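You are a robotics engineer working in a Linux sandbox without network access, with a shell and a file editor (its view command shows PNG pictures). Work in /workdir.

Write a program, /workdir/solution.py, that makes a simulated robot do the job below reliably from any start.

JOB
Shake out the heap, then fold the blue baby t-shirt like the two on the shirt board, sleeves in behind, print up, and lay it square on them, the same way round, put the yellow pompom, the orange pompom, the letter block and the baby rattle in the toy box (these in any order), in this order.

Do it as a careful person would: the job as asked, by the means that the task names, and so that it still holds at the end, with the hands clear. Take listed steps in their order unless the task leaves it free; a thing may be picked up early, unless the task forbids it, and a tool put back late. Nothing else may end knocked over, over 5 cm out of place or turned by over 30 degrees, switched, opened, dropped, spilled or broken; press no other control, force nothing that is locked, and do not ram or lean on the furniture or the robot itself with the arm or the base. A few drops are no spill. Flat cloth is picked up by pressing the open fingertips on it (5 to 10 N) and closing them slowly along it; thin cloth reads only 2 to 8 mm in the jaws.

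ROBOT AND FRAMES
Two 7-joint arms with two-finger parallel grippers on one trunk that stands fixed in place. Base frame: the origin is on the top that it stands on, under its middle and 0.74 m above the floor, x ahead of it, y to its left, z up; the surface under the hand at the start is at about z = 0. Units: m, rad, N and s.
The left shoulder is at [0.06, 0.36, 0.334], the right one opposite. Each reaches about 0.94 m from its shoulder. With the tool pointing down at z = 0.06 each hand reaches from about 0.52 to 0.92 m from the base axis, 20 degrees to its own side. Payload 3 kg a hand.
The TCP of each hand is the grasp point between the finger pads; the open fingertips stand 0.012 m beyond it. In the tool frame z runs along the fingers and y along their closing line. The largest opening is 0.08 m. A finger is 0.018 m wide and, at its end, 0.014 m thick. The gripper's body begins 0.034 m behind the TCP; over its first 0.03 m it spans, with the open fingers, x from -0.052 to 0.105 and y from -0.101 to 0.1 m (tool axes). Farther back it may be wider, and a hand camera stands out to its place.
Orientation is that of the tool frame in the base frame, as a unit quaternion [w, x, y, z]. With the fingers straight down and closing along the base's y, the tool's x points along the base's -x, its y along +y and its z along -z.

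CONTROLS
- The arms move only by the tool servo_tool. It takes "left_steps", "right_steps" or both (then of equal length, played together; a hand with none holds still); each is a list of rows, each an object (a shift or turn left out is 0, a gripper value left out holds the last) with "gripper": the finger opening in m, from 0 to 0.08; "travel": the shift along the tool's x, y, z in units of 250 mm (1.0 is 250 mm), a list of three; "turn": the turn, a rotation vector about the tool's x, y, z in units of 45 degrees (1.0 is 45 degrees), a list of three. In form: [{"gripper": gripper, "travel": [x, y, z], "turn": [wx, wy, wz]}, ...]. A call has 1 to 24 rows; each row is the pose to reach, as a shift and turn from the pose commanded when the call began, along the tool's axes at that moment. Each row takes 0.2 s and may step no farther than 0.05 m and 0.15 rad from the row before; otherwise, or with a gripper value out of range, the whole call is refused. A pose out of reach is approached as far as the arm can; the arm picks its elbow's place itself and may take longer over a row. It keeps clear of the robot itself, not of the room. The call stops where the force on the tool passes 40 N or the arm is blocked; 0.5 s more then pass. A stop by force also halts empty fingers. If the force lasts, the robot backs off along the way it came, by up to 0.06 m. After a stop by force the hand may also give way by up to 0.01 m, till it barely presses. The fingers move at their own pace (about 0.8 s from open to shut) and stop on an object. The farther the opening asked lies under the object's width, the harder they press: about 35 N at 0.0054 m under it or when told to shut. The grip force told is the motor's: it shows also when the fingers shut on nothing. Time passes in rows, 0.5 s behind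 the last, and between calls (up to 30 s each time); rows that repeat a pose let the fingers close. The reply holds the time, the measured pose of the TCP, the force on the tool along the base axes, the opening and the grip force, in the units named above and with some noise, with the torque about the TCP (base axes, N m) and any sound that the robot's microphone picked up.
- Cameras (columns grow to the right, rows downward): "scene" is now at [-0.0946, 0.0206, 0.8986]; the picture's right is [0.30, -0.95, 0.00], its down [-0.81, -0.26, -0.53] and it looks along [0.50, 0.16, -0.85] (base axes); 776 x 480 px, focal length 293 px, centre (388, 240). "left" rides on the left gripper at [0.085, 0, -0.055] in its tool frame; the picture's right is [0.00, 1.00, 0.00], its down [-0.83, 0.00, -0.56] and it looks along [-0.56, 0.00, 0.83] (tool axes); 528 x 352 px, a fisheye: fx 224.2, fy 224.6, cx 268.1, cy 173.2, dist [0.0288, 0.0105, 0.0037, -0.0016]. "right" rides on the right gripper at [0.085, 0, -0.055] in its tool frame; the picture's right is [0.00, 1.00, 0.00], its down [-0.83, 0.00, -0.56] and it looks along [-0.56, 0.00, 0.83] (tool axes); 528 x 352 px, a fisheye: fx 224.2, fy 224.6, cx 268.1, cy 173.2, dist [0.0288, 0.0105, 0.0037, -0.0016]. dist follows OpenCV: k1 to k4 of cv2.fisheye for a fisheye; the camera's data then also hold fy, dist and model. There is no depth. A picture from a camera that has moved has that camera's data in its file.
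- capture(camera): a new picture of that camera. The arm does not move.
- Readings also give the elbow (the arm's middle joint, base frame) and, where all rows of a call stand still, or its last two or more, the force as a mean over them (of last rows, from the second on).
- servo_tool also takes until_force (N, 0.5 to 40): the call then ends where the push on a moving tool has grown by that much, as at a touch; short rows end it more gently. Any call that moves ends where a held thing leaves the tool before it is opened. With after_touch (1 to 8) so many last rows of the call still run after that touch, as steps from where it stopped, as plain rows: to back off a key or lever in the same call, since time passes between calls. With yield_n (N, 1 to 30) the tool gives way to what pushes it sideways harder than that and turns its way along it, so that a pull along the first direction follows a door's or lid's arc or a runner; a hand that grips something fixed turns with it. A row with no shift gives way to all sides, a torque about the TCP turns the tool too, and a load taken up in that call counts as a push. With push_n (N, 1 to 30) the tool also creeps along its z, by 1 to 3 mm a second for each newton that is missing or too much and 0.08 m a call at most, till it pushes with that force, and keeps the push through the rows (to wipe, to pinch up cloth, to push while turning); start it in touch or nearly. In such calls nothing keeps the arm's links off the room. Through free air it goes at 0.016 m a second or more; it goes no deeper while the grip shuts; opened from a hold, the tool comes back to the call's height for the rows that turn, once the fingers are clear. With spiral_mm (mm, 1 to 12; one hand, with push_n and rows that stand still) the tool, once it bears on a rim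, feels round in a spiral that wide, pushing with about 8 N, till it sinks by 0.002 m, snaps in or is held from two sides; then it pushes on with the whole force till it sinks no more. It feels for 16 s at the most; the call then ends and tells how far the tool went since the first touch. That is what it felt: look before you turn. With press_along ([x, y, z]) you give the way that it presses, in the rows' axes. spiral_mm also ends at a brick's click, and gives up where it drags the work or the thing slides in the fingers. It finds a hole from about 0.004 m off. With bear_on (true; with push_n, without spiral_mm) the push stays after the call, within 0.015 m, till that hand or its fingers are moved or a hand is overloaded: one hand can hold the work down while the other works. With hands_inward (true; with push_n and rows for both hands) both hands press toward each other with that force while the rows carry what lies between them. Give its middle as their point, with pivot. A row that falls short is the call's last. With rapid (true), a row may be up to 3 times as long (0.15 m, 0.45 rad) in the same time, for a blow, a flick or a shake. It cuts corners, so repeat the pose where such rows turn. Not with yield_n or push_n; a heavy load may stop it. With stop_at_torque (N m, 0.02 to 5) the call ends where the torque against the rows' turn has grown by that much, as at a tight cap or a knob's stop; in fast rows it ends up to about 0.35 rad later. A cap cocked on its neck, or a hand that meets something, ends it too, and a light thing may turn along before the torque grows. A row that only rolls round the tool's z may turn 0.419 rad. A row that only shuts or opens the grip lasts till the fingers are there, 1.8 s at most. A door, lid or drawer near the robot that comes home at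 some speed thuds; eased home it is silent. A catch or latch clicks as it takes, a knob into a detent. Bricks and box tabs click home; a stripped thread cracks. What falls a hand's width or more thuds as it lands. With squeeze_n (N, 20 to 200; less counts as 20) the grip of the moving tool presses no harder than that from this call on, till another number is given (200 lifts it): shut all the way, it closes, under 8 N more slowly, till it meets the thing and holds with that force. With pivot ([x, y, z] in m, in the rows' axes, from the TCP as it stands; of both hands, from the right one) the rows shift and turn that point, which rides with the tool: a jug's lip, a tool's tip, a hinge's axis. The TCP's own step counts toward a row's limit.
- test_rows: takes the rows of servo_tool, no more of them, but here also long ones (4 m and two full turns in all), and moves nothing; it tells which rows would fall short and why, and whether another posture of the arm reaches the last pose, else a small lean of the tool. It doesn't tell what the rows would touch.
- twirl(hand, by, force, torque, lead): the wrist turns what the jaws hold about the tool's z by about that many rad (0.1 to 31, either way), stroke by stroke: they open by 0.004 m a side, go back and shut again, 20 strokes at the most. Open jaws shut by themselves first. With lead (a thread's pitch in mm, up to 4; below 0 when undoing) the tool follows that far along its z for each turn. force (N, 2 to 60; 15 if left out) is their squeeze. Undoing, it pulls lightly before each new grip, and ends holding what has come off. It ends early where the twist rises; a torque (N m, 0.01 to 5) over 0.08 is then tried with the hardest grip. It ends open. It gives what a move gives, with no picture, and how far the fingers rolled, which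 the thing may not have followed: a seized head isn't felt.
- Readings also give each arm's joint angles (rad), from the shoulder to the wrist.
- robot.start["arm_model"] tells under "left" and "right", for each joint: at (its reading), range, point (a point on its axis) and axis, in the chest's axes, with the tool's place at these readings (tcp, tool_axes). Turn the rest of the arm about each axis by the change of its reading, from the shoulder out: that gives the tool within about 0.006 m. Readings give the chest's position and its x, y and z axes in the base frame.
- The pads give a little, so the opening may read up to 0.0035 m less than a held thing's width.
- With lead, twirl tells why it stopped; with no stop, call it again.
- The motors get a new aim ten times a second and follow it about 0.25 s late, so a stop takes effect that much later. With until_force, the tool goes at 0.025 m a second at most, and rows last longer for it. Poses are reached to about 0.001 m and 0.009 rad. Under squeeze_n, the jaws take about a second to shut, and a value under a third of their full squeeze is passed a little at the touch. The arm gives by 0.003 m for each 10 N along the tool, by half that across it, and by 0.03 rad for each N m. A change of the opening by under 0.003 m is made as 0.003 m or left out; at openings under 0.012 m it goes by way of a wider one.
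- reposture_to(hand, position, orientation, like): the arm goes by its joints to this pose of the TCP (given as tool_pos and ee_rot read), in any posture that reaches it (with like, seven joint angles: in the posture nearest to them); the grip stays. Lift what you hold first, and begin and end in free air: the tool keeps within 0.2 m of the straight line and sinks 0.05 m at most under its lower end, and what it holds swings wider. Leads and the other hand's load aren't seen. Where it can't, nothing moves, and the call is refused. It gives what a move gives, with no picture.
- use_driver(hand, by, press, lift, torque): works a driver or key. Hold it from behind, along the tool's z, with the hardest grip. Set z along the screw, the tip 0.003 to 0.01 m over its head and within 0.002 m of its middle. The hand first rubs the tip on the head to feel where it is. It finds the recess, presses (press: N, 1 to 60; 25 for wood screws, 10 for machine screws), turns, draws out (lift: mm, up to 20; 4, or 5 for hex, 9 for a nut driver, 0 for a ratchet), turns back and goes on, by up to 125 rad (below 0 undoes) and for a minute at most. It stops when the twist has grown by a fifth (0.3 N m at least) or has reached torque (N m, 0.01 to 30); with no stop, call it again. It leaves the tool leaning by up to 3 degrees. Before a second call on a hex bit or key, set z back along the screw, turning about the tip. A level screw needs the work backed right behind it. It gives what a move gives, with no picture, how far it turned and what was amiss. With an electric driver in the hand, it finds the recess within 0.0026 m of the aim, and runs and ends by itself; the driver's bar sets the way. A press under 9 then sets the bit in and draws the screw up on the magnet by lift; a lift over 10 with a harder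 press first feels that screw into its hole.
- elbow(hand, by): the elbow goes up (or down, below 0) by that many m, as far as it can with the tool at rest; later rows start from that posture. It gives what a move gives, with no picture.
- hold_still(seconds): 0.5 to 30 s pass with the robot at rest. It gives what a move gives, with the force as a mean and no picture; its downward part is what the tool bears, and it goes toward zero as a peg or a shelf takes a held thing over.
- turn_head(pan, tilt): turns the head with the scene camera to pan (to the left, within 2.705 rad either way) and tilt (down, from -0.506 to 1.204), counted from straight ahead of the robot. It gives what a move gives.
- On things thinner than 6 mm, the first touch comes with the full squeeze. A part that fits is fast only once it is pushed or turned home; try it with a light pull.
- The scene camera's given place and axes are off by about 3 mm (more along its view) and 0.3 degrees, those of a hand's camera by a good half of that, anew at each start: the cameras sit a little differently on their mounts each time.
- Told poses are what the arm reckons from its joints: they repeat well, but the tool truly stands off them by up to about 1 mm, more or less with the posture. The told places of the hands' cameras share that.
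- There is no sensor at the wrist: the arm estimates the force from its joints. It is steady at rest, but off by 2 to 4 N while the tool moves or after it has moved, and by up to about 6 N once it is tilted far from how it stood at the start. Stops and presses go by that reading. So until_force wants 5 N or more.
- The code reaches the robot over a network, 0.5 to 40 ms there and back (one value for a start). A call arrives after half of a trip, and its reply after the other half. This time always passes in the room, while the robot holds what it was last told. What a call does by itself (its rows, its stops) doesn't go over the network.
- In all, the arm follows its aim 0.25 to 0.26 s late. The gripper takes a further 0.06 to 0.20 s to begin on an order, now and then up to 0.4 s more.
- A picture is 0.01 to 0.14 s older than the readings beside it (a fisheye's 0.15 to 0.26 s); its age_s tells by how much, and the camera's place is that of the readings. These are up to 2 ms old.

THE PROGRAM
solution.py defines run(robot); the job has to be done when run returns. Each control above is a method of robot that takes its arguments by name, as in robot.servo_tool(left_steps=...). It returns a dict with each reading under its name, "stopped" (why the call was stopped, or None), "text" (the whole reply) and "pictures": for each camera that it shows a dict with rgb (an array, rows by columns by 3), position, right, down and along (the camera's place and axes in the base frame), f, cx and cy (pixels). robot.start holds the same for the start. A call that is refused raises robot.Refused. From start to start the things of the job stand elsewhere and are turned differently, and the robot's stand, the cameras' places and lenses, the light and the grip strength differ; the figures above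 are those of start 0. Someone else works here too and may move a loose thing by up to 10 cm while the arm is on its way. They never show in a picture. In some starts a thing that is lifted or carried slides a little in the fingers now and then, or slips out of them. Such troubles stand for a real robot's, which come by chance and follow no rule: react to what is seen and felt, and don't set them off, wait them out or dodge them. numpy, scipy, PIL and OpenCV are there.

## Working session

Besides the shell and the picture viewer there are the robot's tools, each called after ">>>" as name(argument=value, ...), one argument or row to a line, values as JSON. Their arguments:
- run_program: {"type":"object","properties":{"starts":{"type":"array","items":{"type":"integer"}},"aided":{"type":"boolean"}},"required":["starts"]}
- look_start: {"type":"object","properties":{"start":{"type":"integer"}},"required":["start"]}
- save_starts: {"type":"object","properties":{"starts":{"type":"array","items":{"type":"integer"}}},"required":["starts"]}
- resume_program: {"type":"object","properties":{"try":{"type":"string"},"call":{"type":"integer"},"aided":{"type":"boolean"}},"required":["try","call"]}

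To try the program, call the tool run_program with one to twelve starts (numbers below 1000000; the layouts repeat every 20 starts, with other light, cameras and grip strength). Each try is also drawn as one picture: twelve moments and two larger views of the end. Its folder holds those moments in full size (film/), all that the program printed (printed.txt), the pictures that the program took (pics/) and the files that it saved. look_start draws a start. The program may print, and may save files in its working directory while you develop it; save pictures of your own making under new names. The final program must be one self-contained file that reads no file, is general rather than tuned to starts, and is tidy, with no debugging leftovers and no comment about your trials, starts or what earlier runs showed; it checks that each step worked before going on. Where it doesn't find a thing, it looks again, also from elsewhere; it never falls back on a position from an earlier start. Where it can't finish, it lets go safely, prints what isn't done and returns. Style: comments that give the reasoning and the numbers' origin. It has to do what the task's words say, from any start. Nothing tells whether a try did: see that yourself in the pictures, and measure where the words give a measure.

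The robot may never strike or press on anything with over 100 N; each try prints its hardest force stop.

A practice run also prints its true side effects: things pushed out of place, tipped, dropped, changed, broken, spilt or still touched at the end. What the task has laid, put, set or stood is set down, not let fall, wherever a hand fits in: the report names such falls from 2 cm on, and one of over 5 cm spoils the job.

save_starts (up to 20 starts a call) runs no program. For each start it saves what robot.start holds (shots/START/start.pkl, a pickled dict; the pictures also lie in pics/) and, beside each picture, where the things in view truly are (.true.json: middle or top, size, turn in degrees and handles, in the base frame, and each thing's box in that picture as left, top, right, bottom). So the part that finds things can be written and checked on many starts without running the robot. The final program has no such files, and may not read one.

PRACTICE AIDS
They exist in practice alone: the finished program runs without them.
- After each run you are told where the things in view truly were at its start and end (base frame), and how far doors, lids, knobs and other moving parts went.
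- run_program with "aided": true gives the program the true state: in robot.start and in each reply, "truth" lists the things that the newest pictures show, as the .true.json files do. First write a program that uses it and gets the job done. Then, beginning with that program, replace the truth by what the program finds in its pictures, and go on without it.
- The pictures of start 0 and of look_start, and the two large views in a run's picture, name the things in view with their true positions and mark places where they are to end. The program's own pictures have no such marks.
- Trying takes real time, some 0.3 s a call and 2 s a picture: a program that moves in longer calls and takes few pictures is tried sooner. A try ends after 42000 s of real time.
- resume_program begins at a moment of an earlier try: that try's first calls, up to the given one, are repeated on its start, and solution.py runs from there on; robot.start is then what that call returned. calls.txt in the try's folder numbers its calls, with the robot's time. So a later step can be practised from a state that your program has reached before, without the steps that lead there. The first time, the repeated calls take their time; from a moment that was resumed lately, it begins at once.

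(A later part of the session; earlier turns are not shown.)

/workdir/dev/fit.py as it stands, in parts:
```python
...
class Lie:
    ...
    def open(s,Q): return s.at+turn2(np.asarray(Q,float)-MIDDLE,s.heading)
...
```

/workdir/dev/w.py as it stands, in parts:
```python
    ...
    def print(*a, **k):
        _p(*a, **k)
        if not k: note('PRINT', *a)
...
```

View /workdir/pics/a.png

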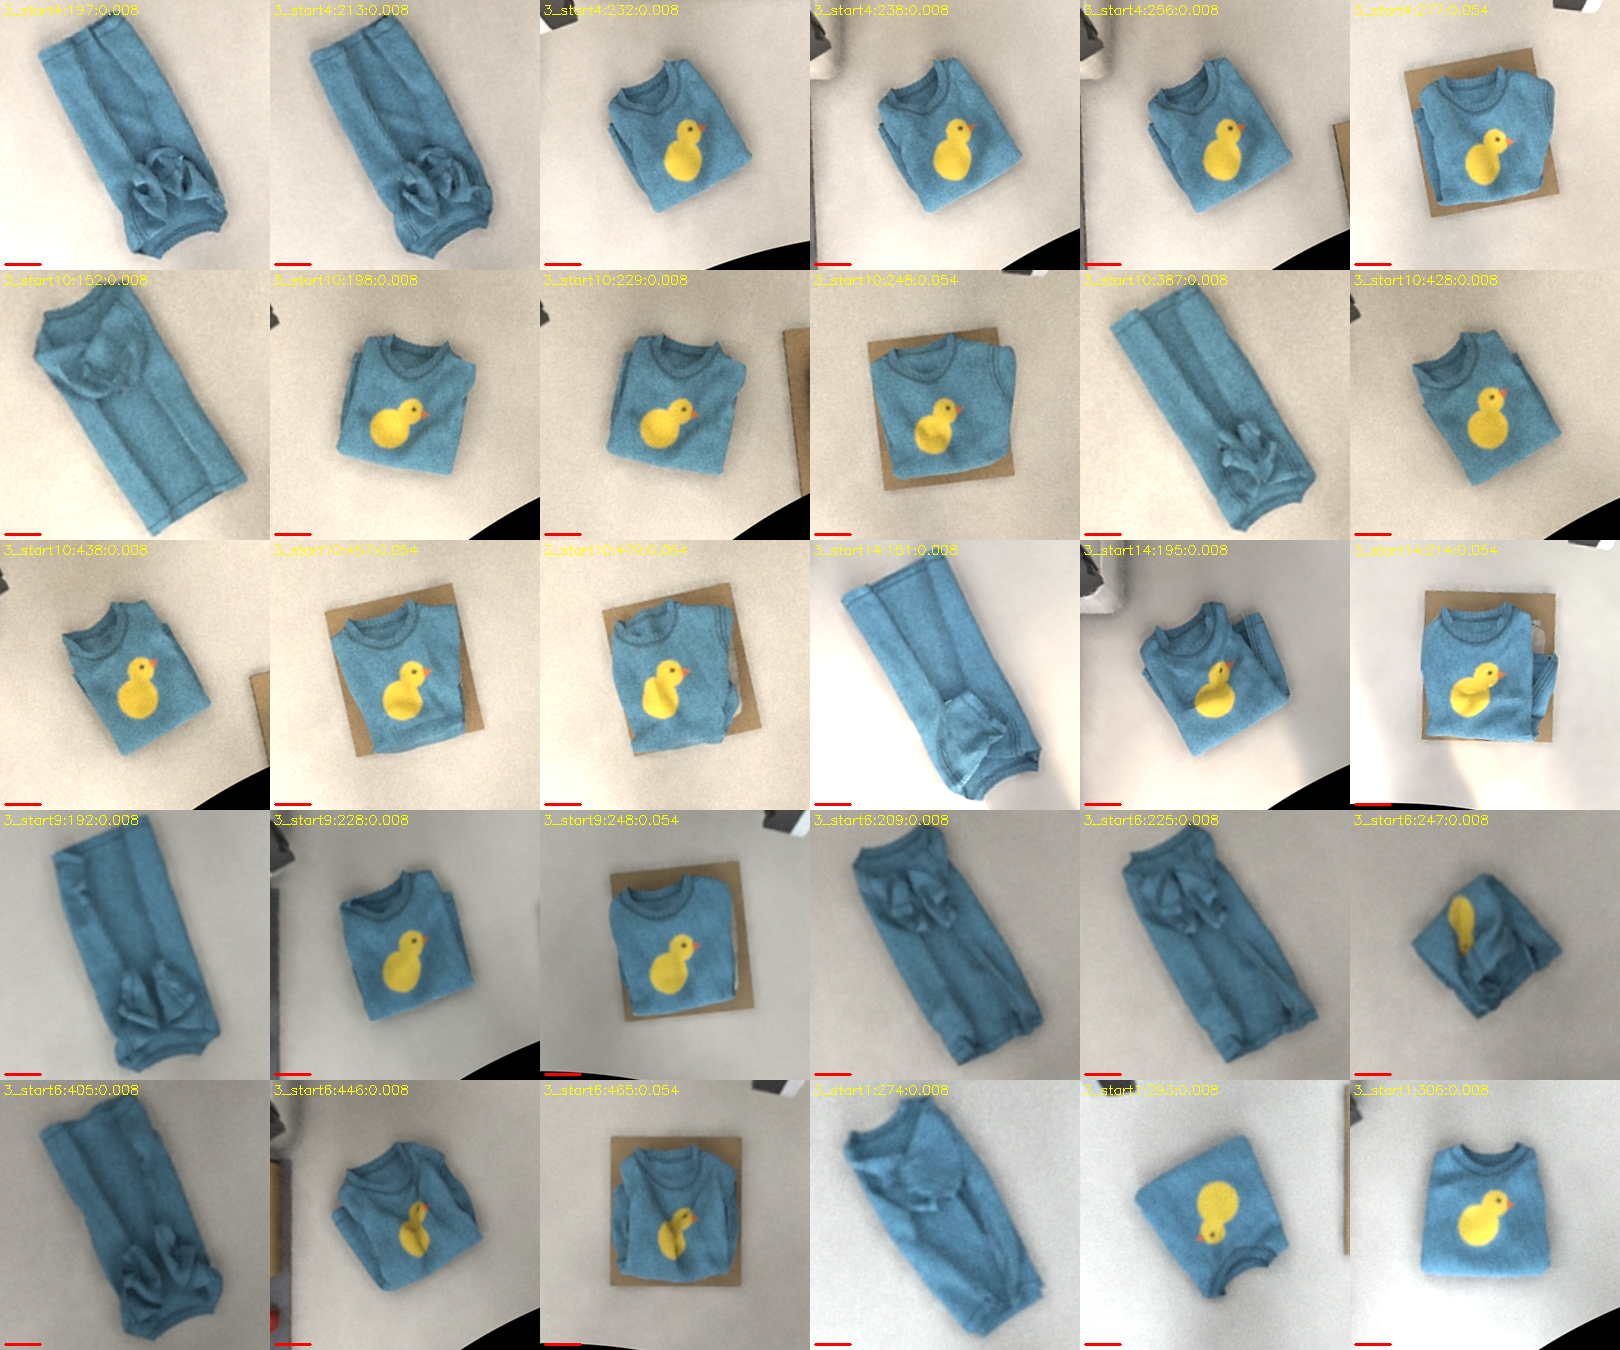

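```bash
cd /workdir; cat dev/x.py | head -60; echo ----; cat dev/x1.py | head -60; for r in runs/02[4-9]_* runs/03[0-2]_*; do echo $r $(grep -cE '^bundle' $r/log.txt); done | tr '\n' ';'; python3 - <<'E'
import json
for s in (0,3):
  T=json.load(open(f'/workdir/shots/{s}/pics/000_scene.true.json'))['things']
  for t in T:
    if 'folded' in t['name'] or 'shirt board' in t['name']: print({k:v for k,v in t.items() if k!='box'})
E
grep -h -m3 'folded baby' runs/043_start9/*.txt | head -3 | cut -c1-400
```

```text
import traceback
class FB:
    def __init__(s,place):
        s.place=place; s.sides=np.array([0.175,0.16]); s.drop=0.153; s.grips=np.array([(-0.065,0.06),(-0.065,-0.06)])
        class blob: rim=place.world(BUNDLE.points)
        s.blob=blob
STAT={}
def run(robot):
  g=Rig(robot)
  try:
    d=survey(g); S=Shirt(g,d); B=Board(g,d); K=Stacker(S,B); by=d.box.at[1]; note('box',d.box.at)
    blob=S.look(); B.slide(B.aside(),0.035,blob.block())
    blob=S.look(); p=S.pinch_tip('right',blob,lambda r:-r[:,0]*0-length(r-blob.centre),bite=0.04)
    x=d.wall-0.1
    S.carry({'right':[p.but(z=0.4),Pose((x,by-0.72),0.4,0),Pose((x,by-0.72),0.08,0)]}); S.release(['right']); blob=S.look(); note('heap',blob.centre,blob.block()[1])
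    B.slide(Place((0.38,-0.42),0),0.022,blob.block())
    S.check_hold=lambda:None
    def pinch(blob,poses,out,ground,slide):
        g.move(each(poses,lambda p:astride(p,out).raised(ground+0.14)),rest=1)
        g.move(each(poses,lambda p:astride(p,out).raised(ground+0.045)))
        g.move(each(poses,lambda p:p.but(z=p.z+0.003,grip=0)),step=0.01)
        return poses,None
    S.pinch=pinch
    play=g.play
    def counted(paths,**k):
        r=play(paths,**k)
        if len(paths)==2:
            if LANE%2==0 and max(g.miss(h,p[-1]) for h,p in paths.items())>0.006:
                for h in HANDS:
                    try: g.call('elbow',hand=h,by=0.15)
                    except Setback as e: note('   elbow',e)
                STAT['raised']=STAT.get('raised',0)+1
            STAT['miss']=max(STAT.get('miss',0),max(g.miss(h,p[-1]) for h,p in paths.items())); STAT['stops']=STAT.get('stops',0)+bool(r)
            STAT['elbow']=min(STAT.get('elbow',1),*[g.state[h+'_elbow'][2] for h in HANDS])
        return r
    g.play=counted
    carry=S.carry
    def carry2(goals,**k):
        STAT.clear(); t=g.state['t']; carry(goals,**k); note('   RESULT',{k:round(float(v),3) for k,v in STAT.items()},'time',round(g.state['t']-t,1))
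    S.carry=carry2
    for x,dy in ((0.42,0.05),(0.36,0.05),(0.39,0.08),(0.48,0.05)):
      for h in (90,75):
        goal=Place((x,d.lane+dy),np.radians(h)); note('TEST',x,round(d.lane+dy,2),h)
        b=FB(Place((0.39,max(by-0.45,-0.19)),np.radians(-150)))
        for b,goals in ((b,[(b.grips[::-1],goal)]),(FB(goal),[(b.grips,d.pile)])):
            try: K.carry_over(b,goals)
            except Setback as e: note('   RESULT setback',str(e)[:150]); S.put_down()
  except Exception as e: note('FAILED',traceback.format_exc()[-600:])
----
def two(K,place,sides,blob,drag,inset,wait):
    S,g,plan=K.shirt,K.rig,K.shirt.plan
    out=place.heading+np.pi; way=unit(out); w=sides[1]/2-inset
    grips=left_first(place.world([(BITE-sides[0]/2,w),(BITE-sides[0]/2,-w)]))
    if abs(crossing(grips))>MOST_CROSSING: grips=grips[::-1]
    for poses in plan.pinch(grips,out)[1]:
        if S.can(each(poses,lambda p:descent(p,out))): break
    else: raise Setback('no pinch')
    poses=S.pinch(blob,poses,out,slide=0)[0]; note('leans',[p.lean for p in poses.values()],[g.opening(h) for h in HANDS])
    drop=sides[0]-BITE
    def P(u,z): return each(poses,lambda p:p.but(at=p.at+u*way,z=z))
    def go(stages,**k): S.carry({h:[s[h] for s in stages] for h in HANDS},**k)
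    go([P(-drop*(1-np.cos(a))*0.8,0.018+(drop+0.04)*np.sin(a)) for a in np.radians([15,40,65,90])],step=0.03,rest=wait)
    g.picture('left'); g.picture('right')
    t=FINGERTIP+drop; u0=-drop-drag+0.02
    go([P(u0,t+0.02),P(u0+drag*0.5,t-0.005)]+[P(u0+drag*(0.5+a/np.pi)+(drop-0.02)*np.sin(a),0.027+(t-0.005-0.027)*np.cos(a)) for a in np.radians([25,45,65,90])],step=0.025)
    g.picture('left')
    S.release(HANDS,way)
    g.aim_for({'left':Pose((0.38,0.1),0.3,-0.8)})
    return look(K,place.at,place.heading)
def run(robot):
  try:
    g,d,S,K=setup(robot)
    b=look(K,np.array([0.398,-0.253]),np.radians(248.5))
    b=two(K,*b,0.03,0.016,8)
    b=two(K,*b,0.01,0.022,3)
  except Exception as e: note('FAILED',traceback.format_exc()[-600:])
runs/024_start16 1;runs/025_start16 3;runs/026_start16 4;runs/027_start0 3;runs/027_start18 0;runs/027_start2 0;runs/027_start3 0;runs/027_start7 0;runs/027_start8 0;runs/028_start16 3;runs/029_start16 4;runs/030_start16 4;runs/031_start0 0;runs/031_start18 0;runs/031_start2 0;runs/031_start3 0;runs/031_start7 0;runs/031_start8 0;runs/032_start16 3;
```

```bash
cd /workdir; for r in runs/024_* runs/025_* runs/026_* runs/028_* runs/029_* runs/030_* runs/032_*; do echo == $r; grep -vE '^ +(#|truth|WHY)' $r/log.txt | cut -c1-170 | tail -14; done; for s in 4 6 10; do echo == $s; grep -B7 -A1 'not in the jaws' runs/043_start$s/log.txt | grep -v truth | cut -c1-170; done
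```

```text
== runs/024_start16
{'at': array([ 0.654, -0.409]), 'z': 0.0382, 'facing': 0.5117958176572147, 'grip': None, 'lean': array([0.004, 0.001])}
bundle [ 0.344 -0.42 ] -29.6 sides [0.179 0.168] fill 0.87
on pile [-0.003  0.003] -3.2
== runs/025_start16
laid [ 0.019 -0.037] -18.3
bundle [ 0.426 -0.101] 357.9 sides [0.163 0.167] fill 0.55
laid [-0.027  0.015] 7.9
FAILED ft.heading))
  File "solution.py", line 453, in each
    return {hand: change(pose) for hand, pose in poses.items()}
                  ~~~~~~^^^^^^
  File "solution.py", line 1008, in <lambda>
    poses = each(poses, lambda pose: pose.but(at=edge_near(on_cloth, corrected(pose.at), out, bite, slide),
                                                 ~~~~~~~~~^^^^^^^^^^^^^^^^^^^^^^^^^^^^^^^^^^^^^^^^^^^^^^^^
  File "solution.py", line 929, in edge_near
    raise Setback('the edge of the shirt is no longer where it was seen')
<run_path>.Setback: the edge of the shirt is no longer where it was seen

== runs/026_start16
bundle [ 0.398 -0.253] 248.5 sides [0.161 0.142] fill 0.97
bundle [ 0.425 -0.163] 243.9 sides [0.164 0.144] fill 0.97
bundle [ 0.441 -0.145] 300.3 sides [0.172 0.147] fill 0.77
laid [-0.009 -0.005] 0.3
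bundle [ 0.464 -0.123] 354.7 sides [0.17  0.155] fill 0.76
laid [ 0.014 -0.001] 4.7
== runs/028_start16
bundle [ 0.398 -0.254] 248.4 sides [0.162 0.142] fill 0.97
bundle [ 0.446 -0.148] 285.2 sides [0.169 0.179] fill 0.91
laid [-0.004 -0.003] -4.8
bundle [ 0.343 -0.412] -27.8 sides [0.173 0.191] fill 0.91
laid [-0.008  0.01 ] -1.4
== runs/029_start16
bundle [ 0.398 -0.254] 248.1 sides [0.162 0.142] fill 0.97
bundle [ 0.43  -0.165] 243.1 sides [0.163 0.142] fill 0.97
bundle [ 0.449 -0.15 ] 91.1 sides [0.186 0.161] fill 0.88
laid [ 0.02  -0.002] -8.9
bundle [ 0.341 -0.368] -18.3 sides [0.174 0.242] fill 0.64
laid [-0.029  0.048] 8.1
== runs/030_start16
bundle [ 0.398 -0.254] 248.6 sides [0.161 0.142] fill 0.97
bundle [ 0.438 -0.159] 248.7 sides [0.17  0.147] fill 0.9
bundle [ 0.475 -0.169] 242.7 sides [0.148 0.199] fill 0.85
bundle [ 0.389 -0.113] 243.7 sides [0.168 0.284] fill 0.8
== runs/032_start16
bundle [ 0.398 -0.253] 248.5 sides [0.161 0.142] fill 0.97
leans [array([-0.223,  0.088]), array([ 0.223, -0.088])] [0.0078, 0.0078]
bundle [ 0.401 -0.241] 255.7 sides [0.171 0.159] fill 0.9
leans [array([-0.233,  0.059]), array([ 0.233, -0.059])] [0.0083, 0.0078]
bundle [ 0.407 -0.223] 252.6 sides [0.171 0.155] fill 0.94
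== 4
   #173 pic right
   #174 [2041s t=277.9] 3 l:[0.3,-0.246,0.045] Fz2 w45.6 e0.52 r:[0.356,-0.354,0.045] Fz-1 w45.9 e0.64  
   #175 [2068s t=280.0] 4 until_force l:[0.303,-0.254,0.019] Fz2 w45.6 e0.50 r:[0.353,-0.348,0.018] Fz3 w45.9 e0.62 stopped in row 4 (left hand): the force on the tool ch
   #176 [2102s t=281.9] 7 push_n l:[0.322,-0.245,0.019] Fz7 w0.0 e0.50 r:[0.372,-0.337,0.018] Fz2 w4.7 e0.62  
   #177 [2115s t=282.6] 1 l:[0.322,-0.245,0.019] Fz4 w0.0 e0.50 r:[0.372,-0.337,0.018] Fz4 w4.7 e0.62  
SETBACK the cloth is not in the jaws
   #178 [2144s t=284.2] 1 l:[0.322,-0.245,0.02] Fz1 w40.0 e0.50 r:[0.372,-0.337,0.018] Fz4 w39.4 e0.61  
== 6
   #183 pic right
   #184 [2313s t=298.0] 3 l:[0.566,-0.06,0.045] Fz2 w45.7 e0.52 r:[0.62,-0.166,0.045] Fz0 w46.1 e0.53  
   #185 [2340s t=300.1] 4 until_force l:[0.57,-0.066,0.018] Fz4 w45.7 e0.50 r:[0.617,-0.159,0.018] Fz3 w46.1 e0.51 stopped in row 4 (right hand): the force on the tool ch
   #186 [2374s t=302.0] 7 push_n l:[0.552,-0.078,0.018] Fz7 w3.2 e0.50 r:[0.598,-0.17,0.018] Fz7 w0.0 e0.52  
   #187 [2385s t=302.7] 1 l:[0.55,-0.078,0.018] Fz4 w3.2 e0.50 r:[0.596,-0.17,0.018] Fz3 w0.0 e0.52  
SETBACK the cloth is not in the jaws
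   #188 [2402s t=303.8] 1 l:[0.551,-0.078,0.018] Fz4 w40.3 e0.50 r:[0.596,-0.17,0.018] Fz3 w40.0 e0.52  
--
   #198 pic right
   #199 [2444s t=318.2] 3 l:[0.537,-0.066,0.044] Fz1 w46.4 e0.53 r:[0.607,-0.176,0.045] Fz1 w46.1 e0.54  
   #200 [2466s t=320.2] 4 until_force l:[0.541,-0.074,0.018] Fz4 w46.4 e0.51 r:[0.601,-0.168,0.018] Fz3 w46.1 e0.52 stopped in row 4 (left hand): the force on the tool ch
   #201 [2494s t=322.2] 7 push_n l:[0.523,-0.086,0.018] Fz6 w4.0 e0.51 r:[0.582,-0.179,0.017] Fz5 w1.8 e0.53  
   #202 [2504s t=322.9] 1 l:[0.522,-0.086,0.018] Fz3 w3.6 e0.51 r:[0.581,-0.179,0.018] Fz3 w1.8 e0.53  
   #203 [2545s t=326.6] 16 l:[0.277,-0.235,0.037] Fz1 w3.2 e0.52 r:[0.332,-0.332,0.036] Fz0 w0.0 e0.63  
SETBACK the cloth is not in the jaws
   #204 [2554s t=327.7] 1 l:[0.277,-0.235,0.037] Fz0 w40.3 e0.52 r:[0.332,-0.332,0.036] Fz-0 w40.0 e0.63  
== 10
   #353 pic right
   #354 [4183s t=601.4] 3 l:[0.295,-0.178,0.045] Fz0 w46.0 e0.55 r:[0.365,-0.282,0.045] Fz2 w45.8 e0.62  
   #355 [4203s t=603.4] 4 until_force l:[0.297,-0.184,0.019] Fz3 w46.0 e0.53 r:[0.361,-0.276,0.018] Fz4 w45.8 e0.60 stopped in row 4 (right hand): the force on the tool c
   #356 [4230s t=605.3] 7 push_n l:[0.317,-0.172,0.018] Fz6 w0.0 e0.53 r:[0.38,-0.264,0.018] Fz9 w4.2 e0.60  
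   #357 [4241s t=606.0] 1 l:[0.317,-0.172,0.018] Fz4 w0.0 e0.53 r:[0.38,-0.263,0.018] Fz4 w4.2 e0.60  
SETBACK the cloth is not in the jaws
   #358 [4271s t=607.9] 1 l:[0.317,-0.172,0.018] Fz2 w39.8 e0.53 r:[0.379,-0.263,0.018] Fz3 w40.2 e0.60  
```

```bash
cd /workdir; ls; wc -l src/*.py; cat build.sh; cat dev/w.py; cat dev/s.py; cat dev/s_par.py
```

```text
bak
build.sh
common.py
dev
lg.py
mock.py
mont.py
ov.py
pics
runs
sh2.py
sheet.py
shots
solution.py
src
start0
sv.py
t_arm.py
t_fit.py
t_hold.py
t_p.py
t_plan.py
t_side.py
t_things.py
tv.py
    93 src/10_head.py
   183 src/20_vision.py
    96 src/30_things.py
   237 src/40_rig.py
    91 src/50_desk.py
   146 src/52_board.py
   266 src/55_model.py
   326 src/60_shirt.py
   182 src/62_fold.py
    99 src/65_stack.py
   204 src/70_toys.py
    51 src/80_main.py
  1974 total
#!/bin/sh
cat src/[1-8]*.py dev/log.py dev/$1.py > solution.py && python3 -m pyflakes solution.py 2>/dev/null; python3 -c "import ast;ast.parse(open('solution.py').read())" && wc -l solution.py
import traceback
_run = run
def run(robot):
    global ROUNDS, FOLDINGS, print
    ROUNDS, FOLDINGS = 10, 2
    _p = print
    def print(*a, **k):
        _p(*a, **k)
        if not k: note('PRINT', *a)
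    try: _run(robot); note('END')
    except Exception as e: note('FAILED', traceback.format_exc()[-900:])
import traceback
SWAY,EXTRA,TAPER=0.03,0.015,(0.060,0.078)
BOXP,TUB,PILEP,AT=((0,0),0),0,((0.459,-0.548),4),((0.439,-0.167),214.8)
exec(open('/workdir/dev/s_par.py').read())
SIDE_CREASE=np.array([(0,TAPER[0]),(0.32,TAPER[1])])
def arcs(poses, crease, layers):
    goals = {}
    for hand, pose in poses.items():
        end = mirrored(pose.at, crease)
        middle, rise = (pose.at + end) / 2, 0.5 * length(end - pose.at) + EXTRA
        low = FINGERTIP + 0.005 * (layers + 1)
        sway=SWAY*unit(bearing(crease[1]-crease[0]))
        goals[hand] = [pose.but(at=middle + (pose.at - middle) * np.cos(t)+sway*np.sin(t), z=pose.z + (low - pose.z) * t / np.pi + rise * np.sin(t))
                       for t in np.linspace(0, np.pi, 9)[1:]]
    return goals
def run(robot):
  try:
    rig=Rig(robot); desk=Desk(Place(BOXP[0],np.radians(BOXP[1])),Place(PILEP[0],np.radians(PILEP[1])),TUB)
    shirt=Shirt(rig,desk); F=Folder(shirt)
    place=Place(AT[0],np.radians(AT[1])); place=Place(place.world((-0.17,0)),place.heading)
    blob=shirt.look_closely(place.world((0.17,0)),0.42)
    def edges(side):
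        rim=place.own(blob.rim)*(1,side); note('side',side,'edges',np.array([rim[(rim[:,0]>a)&(rim[:,0]<a+0.04),1].max(initial=0) for a in np.arange(0,0.3,0.04)]),'keel',beyond(blob.polygon,place.world(KEEL))); return rim
    for layers,side in enumerate((1,-1),2):
        rim=edges(side); over=rim[:,1]-np.interp(rim[:,0],*SIDE_CREASE.T); over[rim[:,0]<0.17]=0
        over-=0.45*abs(rim[:,0]-0.235); grip=(rim[over.argmax()]-(0,BITE))*(1,side); note('grip',grip)
        F.turn_over(blob,place.world([grip]),place.world(SIDE_CREASE*(1,side)),layers,BITE)
        blob=shirt.look_closely(place.world((0.17,0)),0.42); edges(side)
  except Exception: note('FAILED',traceback.format_exc()[-900:])
SWAY,EXTRA,TAPER=-0.024,-0.015,(0.063,0.078)
BOXP,TUB,PILEP,AT=((0.471,0.235),-3),0.135,((0.459,-0.548),4),((0.439,-0.167),214.8)
```

```bash
cd /workdir; cat src/10_head.py src/20_vision.py src/30_things.py
```

```text
"""Shake out a baby t-shirt, fold it like those on the shirt board, lay it on them, and box the toys.

All seeing is done in top views: a picture is projected onto a level plane, things are cut out by
colour, and their known outlines are matched to the cut-outs. Lengths are in m, angles in rad.
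"""
import contextlib
import functools
import itertools
import re

import cv2
import numpy as np
from scipy.spatial import cKDTree
from scipy.spatial.transform import Rotation

HANDS = ('left', 'right')
SHOULDER = {'left': np.array([0.06, 0.36]), 'right': np.array([0.06, -0.36])}


class Setback(Exception):
    """A step did not work; the caller looks again and tries anew."""


class GiveUp(Exception):
    """A part of the job cannot be done."""


def report(setback):
    print(f'Trying again: {setback}.')


# ---------------------------------------------------------------- plane geometry

def unit(angle):
    return np.stack([np.cos(angle), np.sin(angle)], -1)


def bearing(v):
    return np.arctan2(v[..., 1], v[..., 0])


def wrap(angle, period=2 * np.pi):
    return (angle + period / 2) % period - period / 2


def length(v):
    return np.linalg.norm(v, axis=-1)


def turned(points, angle):
    points = np.asarray(points, float)
    c, s = np.cos(angle), np.sin(angle)
    return np.stack([c * points[..., 0] - s * points[..., 1], s * points[..., 0] + c * points[..., 1]], -1)


def rectangle(along, across):
    return np.array([(-1, -1), (1, -1), (1, 1), (-1, 1)]) * (along / 2, across / 2)


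def lattice(xs, ys):
    return np.stack(np.meshgrid(xs, ys), -1).reshape(-1, 2)


def edge_points(polygon, step=0.005):
    """Evenly spaced points round a polygon, with their outward normals."""
    polygon = np.asarray(polygon, float)
    if cv2.contourArea(polygon.astype(np.float32), oriented=True) < 0:
        polygon = polygon[::-1]
    ring = np.vstack([polygon, polygon[:1]])
    run = np.r_[0, np.cumsum(length(np.diff(ring, axis=0)))]
    at = np.arange(0, run[-1], step)
    points = np.stack([np.interp(at, run, ring[:, k]) for k in (0, 1)], 1)
    way = np.roll(points, -2, 0) - np.roll(points, 2, 0)
    return points, turned(way, -np.pi / 2) / np.maximum(length(way), 1e-9)[:, None]


def beyond(polygon, points):
    """How far each point lies outside a polygon (below 0: inside)."""
    ring = np.asarray(polygon, np.float32)
    return -np.array([cv2.pointPolygonTest(ring, (float(x), float(y)), True) for x, y in points])


class Place:
    """Where a flat thing lies: the origin of its own frame and the bearing of its first axis."""

    def __init__(self, at, heading):
        self.at, self.heading = np.array(at, float), heading

    def world(self, own):
        return self.at + turned(own, self.heading)

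    def own(self, world):
        return turned(np.asarray(world) - self.at, -self.heading)


# ---------------------------------------------------------------- top views

# The grid covers the desk in front of the robot; 2 mm is about what the cameras resolve there.
CELL, CORNER = 0.002, np.array([0.80, 0.50])
GRID = CORNER - CELL * np.stack(np.meshgrid(np.arange(370), np.arange(690), indexing='ij'), -1)


def project(picture, points):
    d = points - np.asarray(picture['position'])
    x, y, z = (d @ np.asarray(picture[axis]) for axis in ('right', 'down', 'along'))
    if picture.get('model') == 'fisheye':
        r = np.maximum(np.hypot(x, y), 1e-9)
        angle = np.arctan2(r, z)
        scale = angle * np.polyval([*picture['dist'][::-1], 1], angle ** 2) / r
    else:
        scale = 1 / np.maximum(z, 1e-6)
    return picture['cx'] + picture['f'] * x * scale, picture['cy'] + picture.get('fy', picture['f']) * y * scale


def balanced(rgb):
    """The picture without its colour cast: desk, wall and robot, which fill most of it, are grey."""
    rgb = rgb.astype(np.float32)
    sample = rgb[::4, ::4].reshape(-1, 3)
    low, high = sample.min(1), sample.max(1)
    grey = sample[(low > 40) & (high < 250) & (low > 0.62 * high) & (sample[:, 2] < 1.25 * sample[:, 0])]
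    return rgb / np.median(grey / grey.mean(1, keepdims=True), axis=0) if len(grey) > 200 else rgb


def square(cells):
    return np.ones((cells, cells), np.uint8)


class TopView:
    """Pictures projected onto the level plane at height z; each cell comes from the nearest camera."""

    def __init__(self, pictures, z):
        self.rgb = np.zeros((*GRID.shape[:2], 3), np.float32)
        nearest = np.full(GRID.shape[:2], np.inf)
        for picture in pictures:
            rows, columns = picture['rgb'].shape[:2]
            u, v = project(picture, np.dstack([GRID, np.full(GRID.shape[:2], z)]))
            seen = (u > 1) & (u < columns - 1) & (v > 1) & (v < rows - 1)
            if picture.get('model') == 'fisheye':
                # The hand's own fingers begin at 0.64 of the picture's height, the dark rim at 1.15 f.
                seen &= (v < 0.62 * rows) & (np.hypot(u - picture['cx'], v - picture['cy']) < 1.1 * picture['f'])
            away = np.where(seen, length(GRID - np.asarray(picture['position'])[:2]), np.inf)
            rgb = cv2.remap(balanced(picture['rgb']), np.float32(u - 0.5), np.float32(v - 0.5), cv2.INTER_LINEAR)
            self.rgb[away < nearest] = rgb[away < nearest]
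            nearest = np.minimum(nearest, away)
        self.seen, self.z, self.eye = np.isfinite(nearest), z, np.asarray(pictures[0]['position'])
        r, g, b = np.moveaxis(cv2.GaussianBlur(self.rgb, (0, 0), 0.8) + 4, -1, 0)
        # Colour ratios that do not change with brightness; all are 0 on grey.
        self.warm, self.red, self.yellow = (r - b) / (r + b), (r - g) / (r + g), (g - b) / (g + b)

    def sees(self, points):
        cells = np.clip(np.round((CORNER - points) / CELL).astype(int), 0, np.array(self.seen.shape) - 1)
        return cv2.erode(self.seen.astype(np.uint8), square(5))[cells[..., 0], cells[..., 1]] > 0

    def blobs(self, mask, gap=0.01, least=0.0002):
        """Filled patches of a mask, largest first; gaps are bridged, specks under `least` m2 dropped."""
        mask = cv2.morphologyEx((mask & self.seen).astype(np.uint8), cv2.MORPH_OPEN, square(3))
        mask = cv2.morphologyEx(mask, cv2.MORPH_CLOSE, square(int(gap / CELL) | 1))
        rings, _ = cv2.findContours(mask, cv2.RETR_EXTERNAL, cv2.CHAIN_APPROX_NONE)
        rings = [ring for ring in rings if cv2.contourArea(ring) * CELL ** 2 > least]
        return [Blob(self, ring) for ring in sorted(rings, key=cv2.contourArea, reverse=True)]

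    def shirt(self):
        # The blue cloth reads about -0.28 warm and -0.19 red; the limits lie half way to grey.
        blobs = self.blobs((self.warm < -0.15) & (self.red < -0.09), least=0.002)
        # The print may reach up to a fold, so it counts as cloth too.
        return self.blobs(blobs[0].mask | (self.duck() & blobs[0].hull().mask))[0] if blobs else None

    def duck(self):
        """Cells in the colour of the shirts' print, which reads about 0.5 yellow and 0.07 red."""
        return self.seen & (self.yellow > 0.27) & (self.red < 0.13)

    def square_edges(self, at, inner, outer):
        """The bearing, within 45 degrees of x, of the edges of a square that show in a ring round a point."""
        along, across = np.gradient(cv2.GaussianBlur(self.rgb[..., 0], (0, 0), 0.6))
        slope = (along + 1j * across)[(length(GRID - at) > inner) & (length(GRID - at) < outer)]
        return float(np.angle(np.sum(slope ** 4 / (np.abs(slope) ** 2 + 1))) / 4)

    def cardboard(self):
        """Cells in the colour of the box and the shirt board: about 0.27 warm and 0.11 red."""
        return (self.warm > 0.16) & (self.red > 0.05) & (self.yellow > 0.08) & (self.warm < 0.45)


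class Blob:
    """A patch in a top view: its cells and the part of its rim that is a true edge, not the view's."""

    def __init__(self, view, ring):
        self.view, self.ring = view, ring
        self.mask = cv2.drawContours(np.zeros(GRID.shape[:2], np.uint8), [ring], -1, 1, -1) > 0
        self.points = GRID[self.mask]
        self.centre, self.area = self.points.mean(0), len(self.points) * CELL ** 2
        self.polygon = CORNER - CELL * ring[:, 0, ::-1]
        rim, normals = edge_points(self.polygon)
        row, column = np.round((CORNER - rim) / CELL).astype(int).T
        true_edge = cv2.erode(view.seen.astype(np.uint8), square(7), borderValue=0)[row, column] > 0
        self.whole = bool(true_edge.all())
        # The ring runs through the outermost cells' middles, half a cell inside the edge.
        self.rim, self.normals = (rim + normals * CELL / 2)[true_edge], normals[true_edge]

    def hull(self, *others):
        return Blob(self.view, cv2.convexHull(np.vstack([blob.ring for blob in (self, *others)])))

    def block(self):
        """The least rectangle round it, as place, sides and a height that cloth stays under."""
        middle, sides, degrees = cv2.minAreaRect(self.polygon.astype(np.float32))
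        return Place(middle, np.radians(degrees)), np.array(sides), 0.05

    def cuboid(self, sides, bottom, top):
        """The place of the cuboid whose silhouette is most like this patch, and the mean miss of the rim."""
        eye, fits = self.view.eye, []
        spread = (eye[2] - self.view.z) / (eye[2] - np.array([bottom, top]))
        for heading in np.radians(np.arange(-90, 90, 2)):
            place = Place(self.centre, heading)
            for _ in range(2):
                corners = eye[:2] + (place.world(rectangle(*sides)) - eye[:2]) * spread[:, None, None]
                silhouette = cv2.convexHull(corners.reshape(-1, 2).astype(np.float32))[:, 0]
                moments = cv2.moments(silhouette)
                shift = self.centre - np.array([moments['m10'], moments['m01']]) / moments['m00']
                place.at += shift
            fits.append((np.abs(beyond(silhouette + shift, self.rim)).mean(), place))
        miss, place = min(fits, key=lambda fit: fit[0])
        return place, miss


class Outline:
    """The known outline of a flat thing, to be matched to a rim that may show only a part of it."""

    NEAR = 0.006    # a rim point this near counts as on the outline: two pixels of the scene camera

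    def __init__(self, polygon, part=slice(None)):
        self.polygon = np.asarray(polygon, float)
        self.points, self.normals = (values[part] for values in edge_points(polygon))
        self.tree = cKDTree(self.oriented(self.points, self.normals))

    @staticmethod
    def oriented(points, normals):
        """Points for a neighbour search in which an edge facing another way counts as farther."""
        return np.hstack([points, 0.008 * normals])

    def settle(self, place, blob, within=0.02):
        """Slide the outline from `place` onto the blob's rim, heeding ever nearer points only."""
        for reach in np.maximum(within * 0.75 ** np.arange(8), 0.007):
            rim = place.own(blob.rim)
            away, k = self.tree.query(self.oriented(rim, turned(blob.normals, -place.heading)))
            near = away < reach
            if near.sum() < 10:
                break
            rim, normal = rim[near], self.normals[k[near]]
            rates = np.column_stack([normal, rim[:, 0] * normal[:, 1] - rim[:, 1] * normal[:, 0]])
            misses = ((rim - self.points[k[near]]) * normal).sum(1)
            # The small damping holds still what a lone straight edge leaves free.
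            step = np.linalg.solve(rates.T @ rates + np.diag([0.5, 0.5, 0.002]), rates.T @ misses)
            place = Place(place.world(step[:2]), place.heading + step[2])
        return place

    def shown(self, place, blob):
        """For each point of the outline, whether the blob's rim runs there."""
        rim = cKDTree(self.oriented(place.own(blob.rim), turned(blob.normals, -place.heading)))
        return rim.query(self.oriented(self.points, self.normals))[0] < 1.3 * self.NEAR

    def score(self, place, blob):
        """Rim on the outline speaks for a place, rim well outside it against."""
        return self.shown(place, blob).sum() - 0.7 * (beyond(self.polygon, place.own(blob.rim)) > 2 * self.NEAR).sum()

    def find(self, blob):
        """Likely places, best first: rim points vote for the shifts that put a like-facing edge on them."""
        bin_size, peaks = 0.008, []
        for heading in np.radians(np.arange(0, 360, 4)):
            i, j = np.nonzero(blob.normals @ turned(self.normals, heading).T > 0.95)
            bins = np.round((blob.rim[i] - turned(self.points[j], heading) - blob.centre) / bin_size).astype(int) + 100
            votes = np.bincount(bins[:, 0] * 200 + bins[:, 1], minlength=40000).reshape(200, 200)
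            votes = cv2.GaussianBlur(votes.astype(np.float32), (3, 3), 0.7)
            best = np.array(np.unravel_index(votes.argmax(), votes.shape))
            peaks.append((votes.max(), Place(blob.centre + (best - 100) * bin_size, heading)))
        tops = [p for k, p in enumerate(peaks) if p[0] >= max(peaks[k - 1][0], peaks[(k + 1) % len(peaks)][0])]
        places = [self.settle(place, blob) for _, place in sorted(tops, key=lambda p: -p[0])[:10]]
        return sorted(places, key=lambda place: -self.score(place, blob))


# ---------------------------------------------------------------- the things on the desk

# The shirt board's first axis points to the collars.
BOARD_SIZE, BOARD_TOP = np.array([0.24, 0.21]), 0.006
BOARD = Outline(rectangle(*BOARD_SIZE))
PILE_SIZE, PILE_TOP = np.array([0.178, 0.163]), 0.046
BOX_SIZE, BOX_RIM, BOX_FLOOR = np.array([0.15, 0.18]), 0.056, 0.010
TOY_BOARD_TOP, TUB_RIM = 0.006, 0.07


def find_pile(pictures):
    """The place of the folded shirts, heading toward their collars, or None."""
    view, top = TopView(pictures, 0.005), TopView(pictures, PILE_TOP)
    # The grey shirts hardly differ from the desk, but they lie square and in the middle of their board.
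    for duck in top.blobs(top.duck(), least=0.0008):
        # They may hide stretches of the board's margin, so all its pieces round the print are taken.
        pieces = view.blobs(view.cardboard() & (length(GRID - duck.centre) < 0.21), least=0.0001)
        board = pieces[0].hull(*pieces) if pieces and duck.centre[1] < 0 else None
        if board and 0.55 < board.area / BOARD_SIZE.prod() < 1.3:
            place = BOARD.find(board)[0]
            if BOARD.shown(place, board).mean() > 0.5 and length(duck.centre - place.at) < 0.07:
                # The print lies toward the fold, away from the collar.
                return Place(place.at, wrap(place.heading + np.pi * (place.own(duck.centre)[0] > 0)))
    return None


def find_box(pictures):
    """The place of the toy box, heading away from the robot across its long sides, or None."""
    view = TopView(pictures, BOX_RIM)
    for blob in view.blobs(view.cardboard(), gap=0.006, least=0.02):
        body = cv2.morphologyEx(blob.mask.astype(np.uint8), cv2.MORPH_OPEN, square(11)) > 0
        for box in view.blobs(body, least=0.02)[:1]:
            if box.whole and view.cardboard()[box.mask].mean() > 0.55:
                place, miss = box.hull().cuboid(BOX_SIZE, TOY_BOARD_TOP, BOX_RIM)
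                if miss < 0.005:
                    return place
    return None


class Toy:
    """A kind of toy: the width that the jaws meet, half its height and its outline from above."""

    def __init__(self, name, width, half_height, sides):
        self.name, self.width, self.half_height, self.sides = name, width, half_height, np.array(sides)


RATTLE = Toy('baby rattle', 0.013, 0.015, (0.094, 0.030))
BLOCK = Toy('letter block', 0.036, 0.018, (0.036, 0.036))
YELLOW = Toy('yellow pompom', 0.043, 0.022, (0.045, 0.045))
ORANGE = Toy('orange pompom', 0.043, 0.022, (0.045, 0.045))


def find_toys(pictures, box):
    """The places of the toys that show, on their board, near it or in the box."""
    view = TopView(pictures, 0.025)
    own = box.own(GRID)
    about = (np.abs(own - (-0.09, 0)) < (0.32, 0.24)).all(-1)
    found = {}
    pompom = (view.yellow > 0.35) & about
    for toy, mask in ((YELLOW, pompom & (view.red > 0.11) & (view.red < 0.25)), (ORANGE, pompom & (view.red >= 0.25))):
        for blob in view.blobs(mask, least=0.0007)[:1]:
            if blob.whole and blob.area < 0.003:
                found[toy] = Place(blob.centre, 0)
    ends = view.blobs((view.red > 0.24) & (view.yellow < 0.22) & about, gap=0.006, least=0.00025)[:2]
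    if len(ends) == 2 and all(end.whole for end in ends) and 0.055 < length(ends[0].centre - ends[1].centre) < 0.09:
        found[RATTLE] = Place((ends[0].centre + ends[1].centre) / 2, bearing(ends[0].centre - ends[1].centre))
    # The green letters and frames make the block yellower for its red than cardboard and the rattle's handle.
    wood = (view.yellow > 0.07) & (view.yellow < 0.33) & (view.warm > 0) & about
    for toy, place in found.items():
        wood &= (np.abs(place.own(GRID)) > toy.sides / 2 + 0.002).any(-1)
    lettered = cv2.morphologyEx((wood & (view.yellow - view.red > 0.085)).astype(np.uint8), cv2.MORPH_OPEN, square(2))
    for blob in view.blobs(wood & (cv2.dilate(lettered, square(3)) > 0), least=0.0009):
        # Grain on the box's walls passes the same test in specks only.
        if blob.whole and blob.area < 0.005 and lettered[blob.mask].mean() > 0.5:
            top = TOY_BOARD_TOP + 2 * BLOCK.half_height
            place, miss = blob.hull().cuboid(BLOCK.sides, TOY_BOARD_TOP, top)
            if miss < 0.005:
                # The frame on its top face tells the heading better than the silhouette does.
                found[BLOCK] = Place(place.at, TopView(pictures, top).square_edges(place.at, 0.012, 0.023))
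                break
    return found


def find_tub_side(pictures, box):
    """The y of the right side of the sewing tub, which stands behind the box and is grey like the desk.

    Its rim shows as a thin bright line along x. If it doesn't, the side is put at the end of the search.
    """
    view = TopView(pictures, TUB_RIM)
    rows, ys = np.abs(GRID[:, 0, 0] - box.at[0] - 0.19) < 0.04, GRID[0, :, 1]
    brightness = np.log(view.rgb[rows].mean((0, 2)) + 1)
    ridge = brightness - (np.roll(brightness, 3) + np.roll(brightness, -3)) / 2
    ridge[np.abs(ys - box.at[1] + 0.115) > 0.075] = 0
    return ys[ridge.argmax()] - 0.004 if ridge.max() > 0.03 else box.at[1] - 0.19
```

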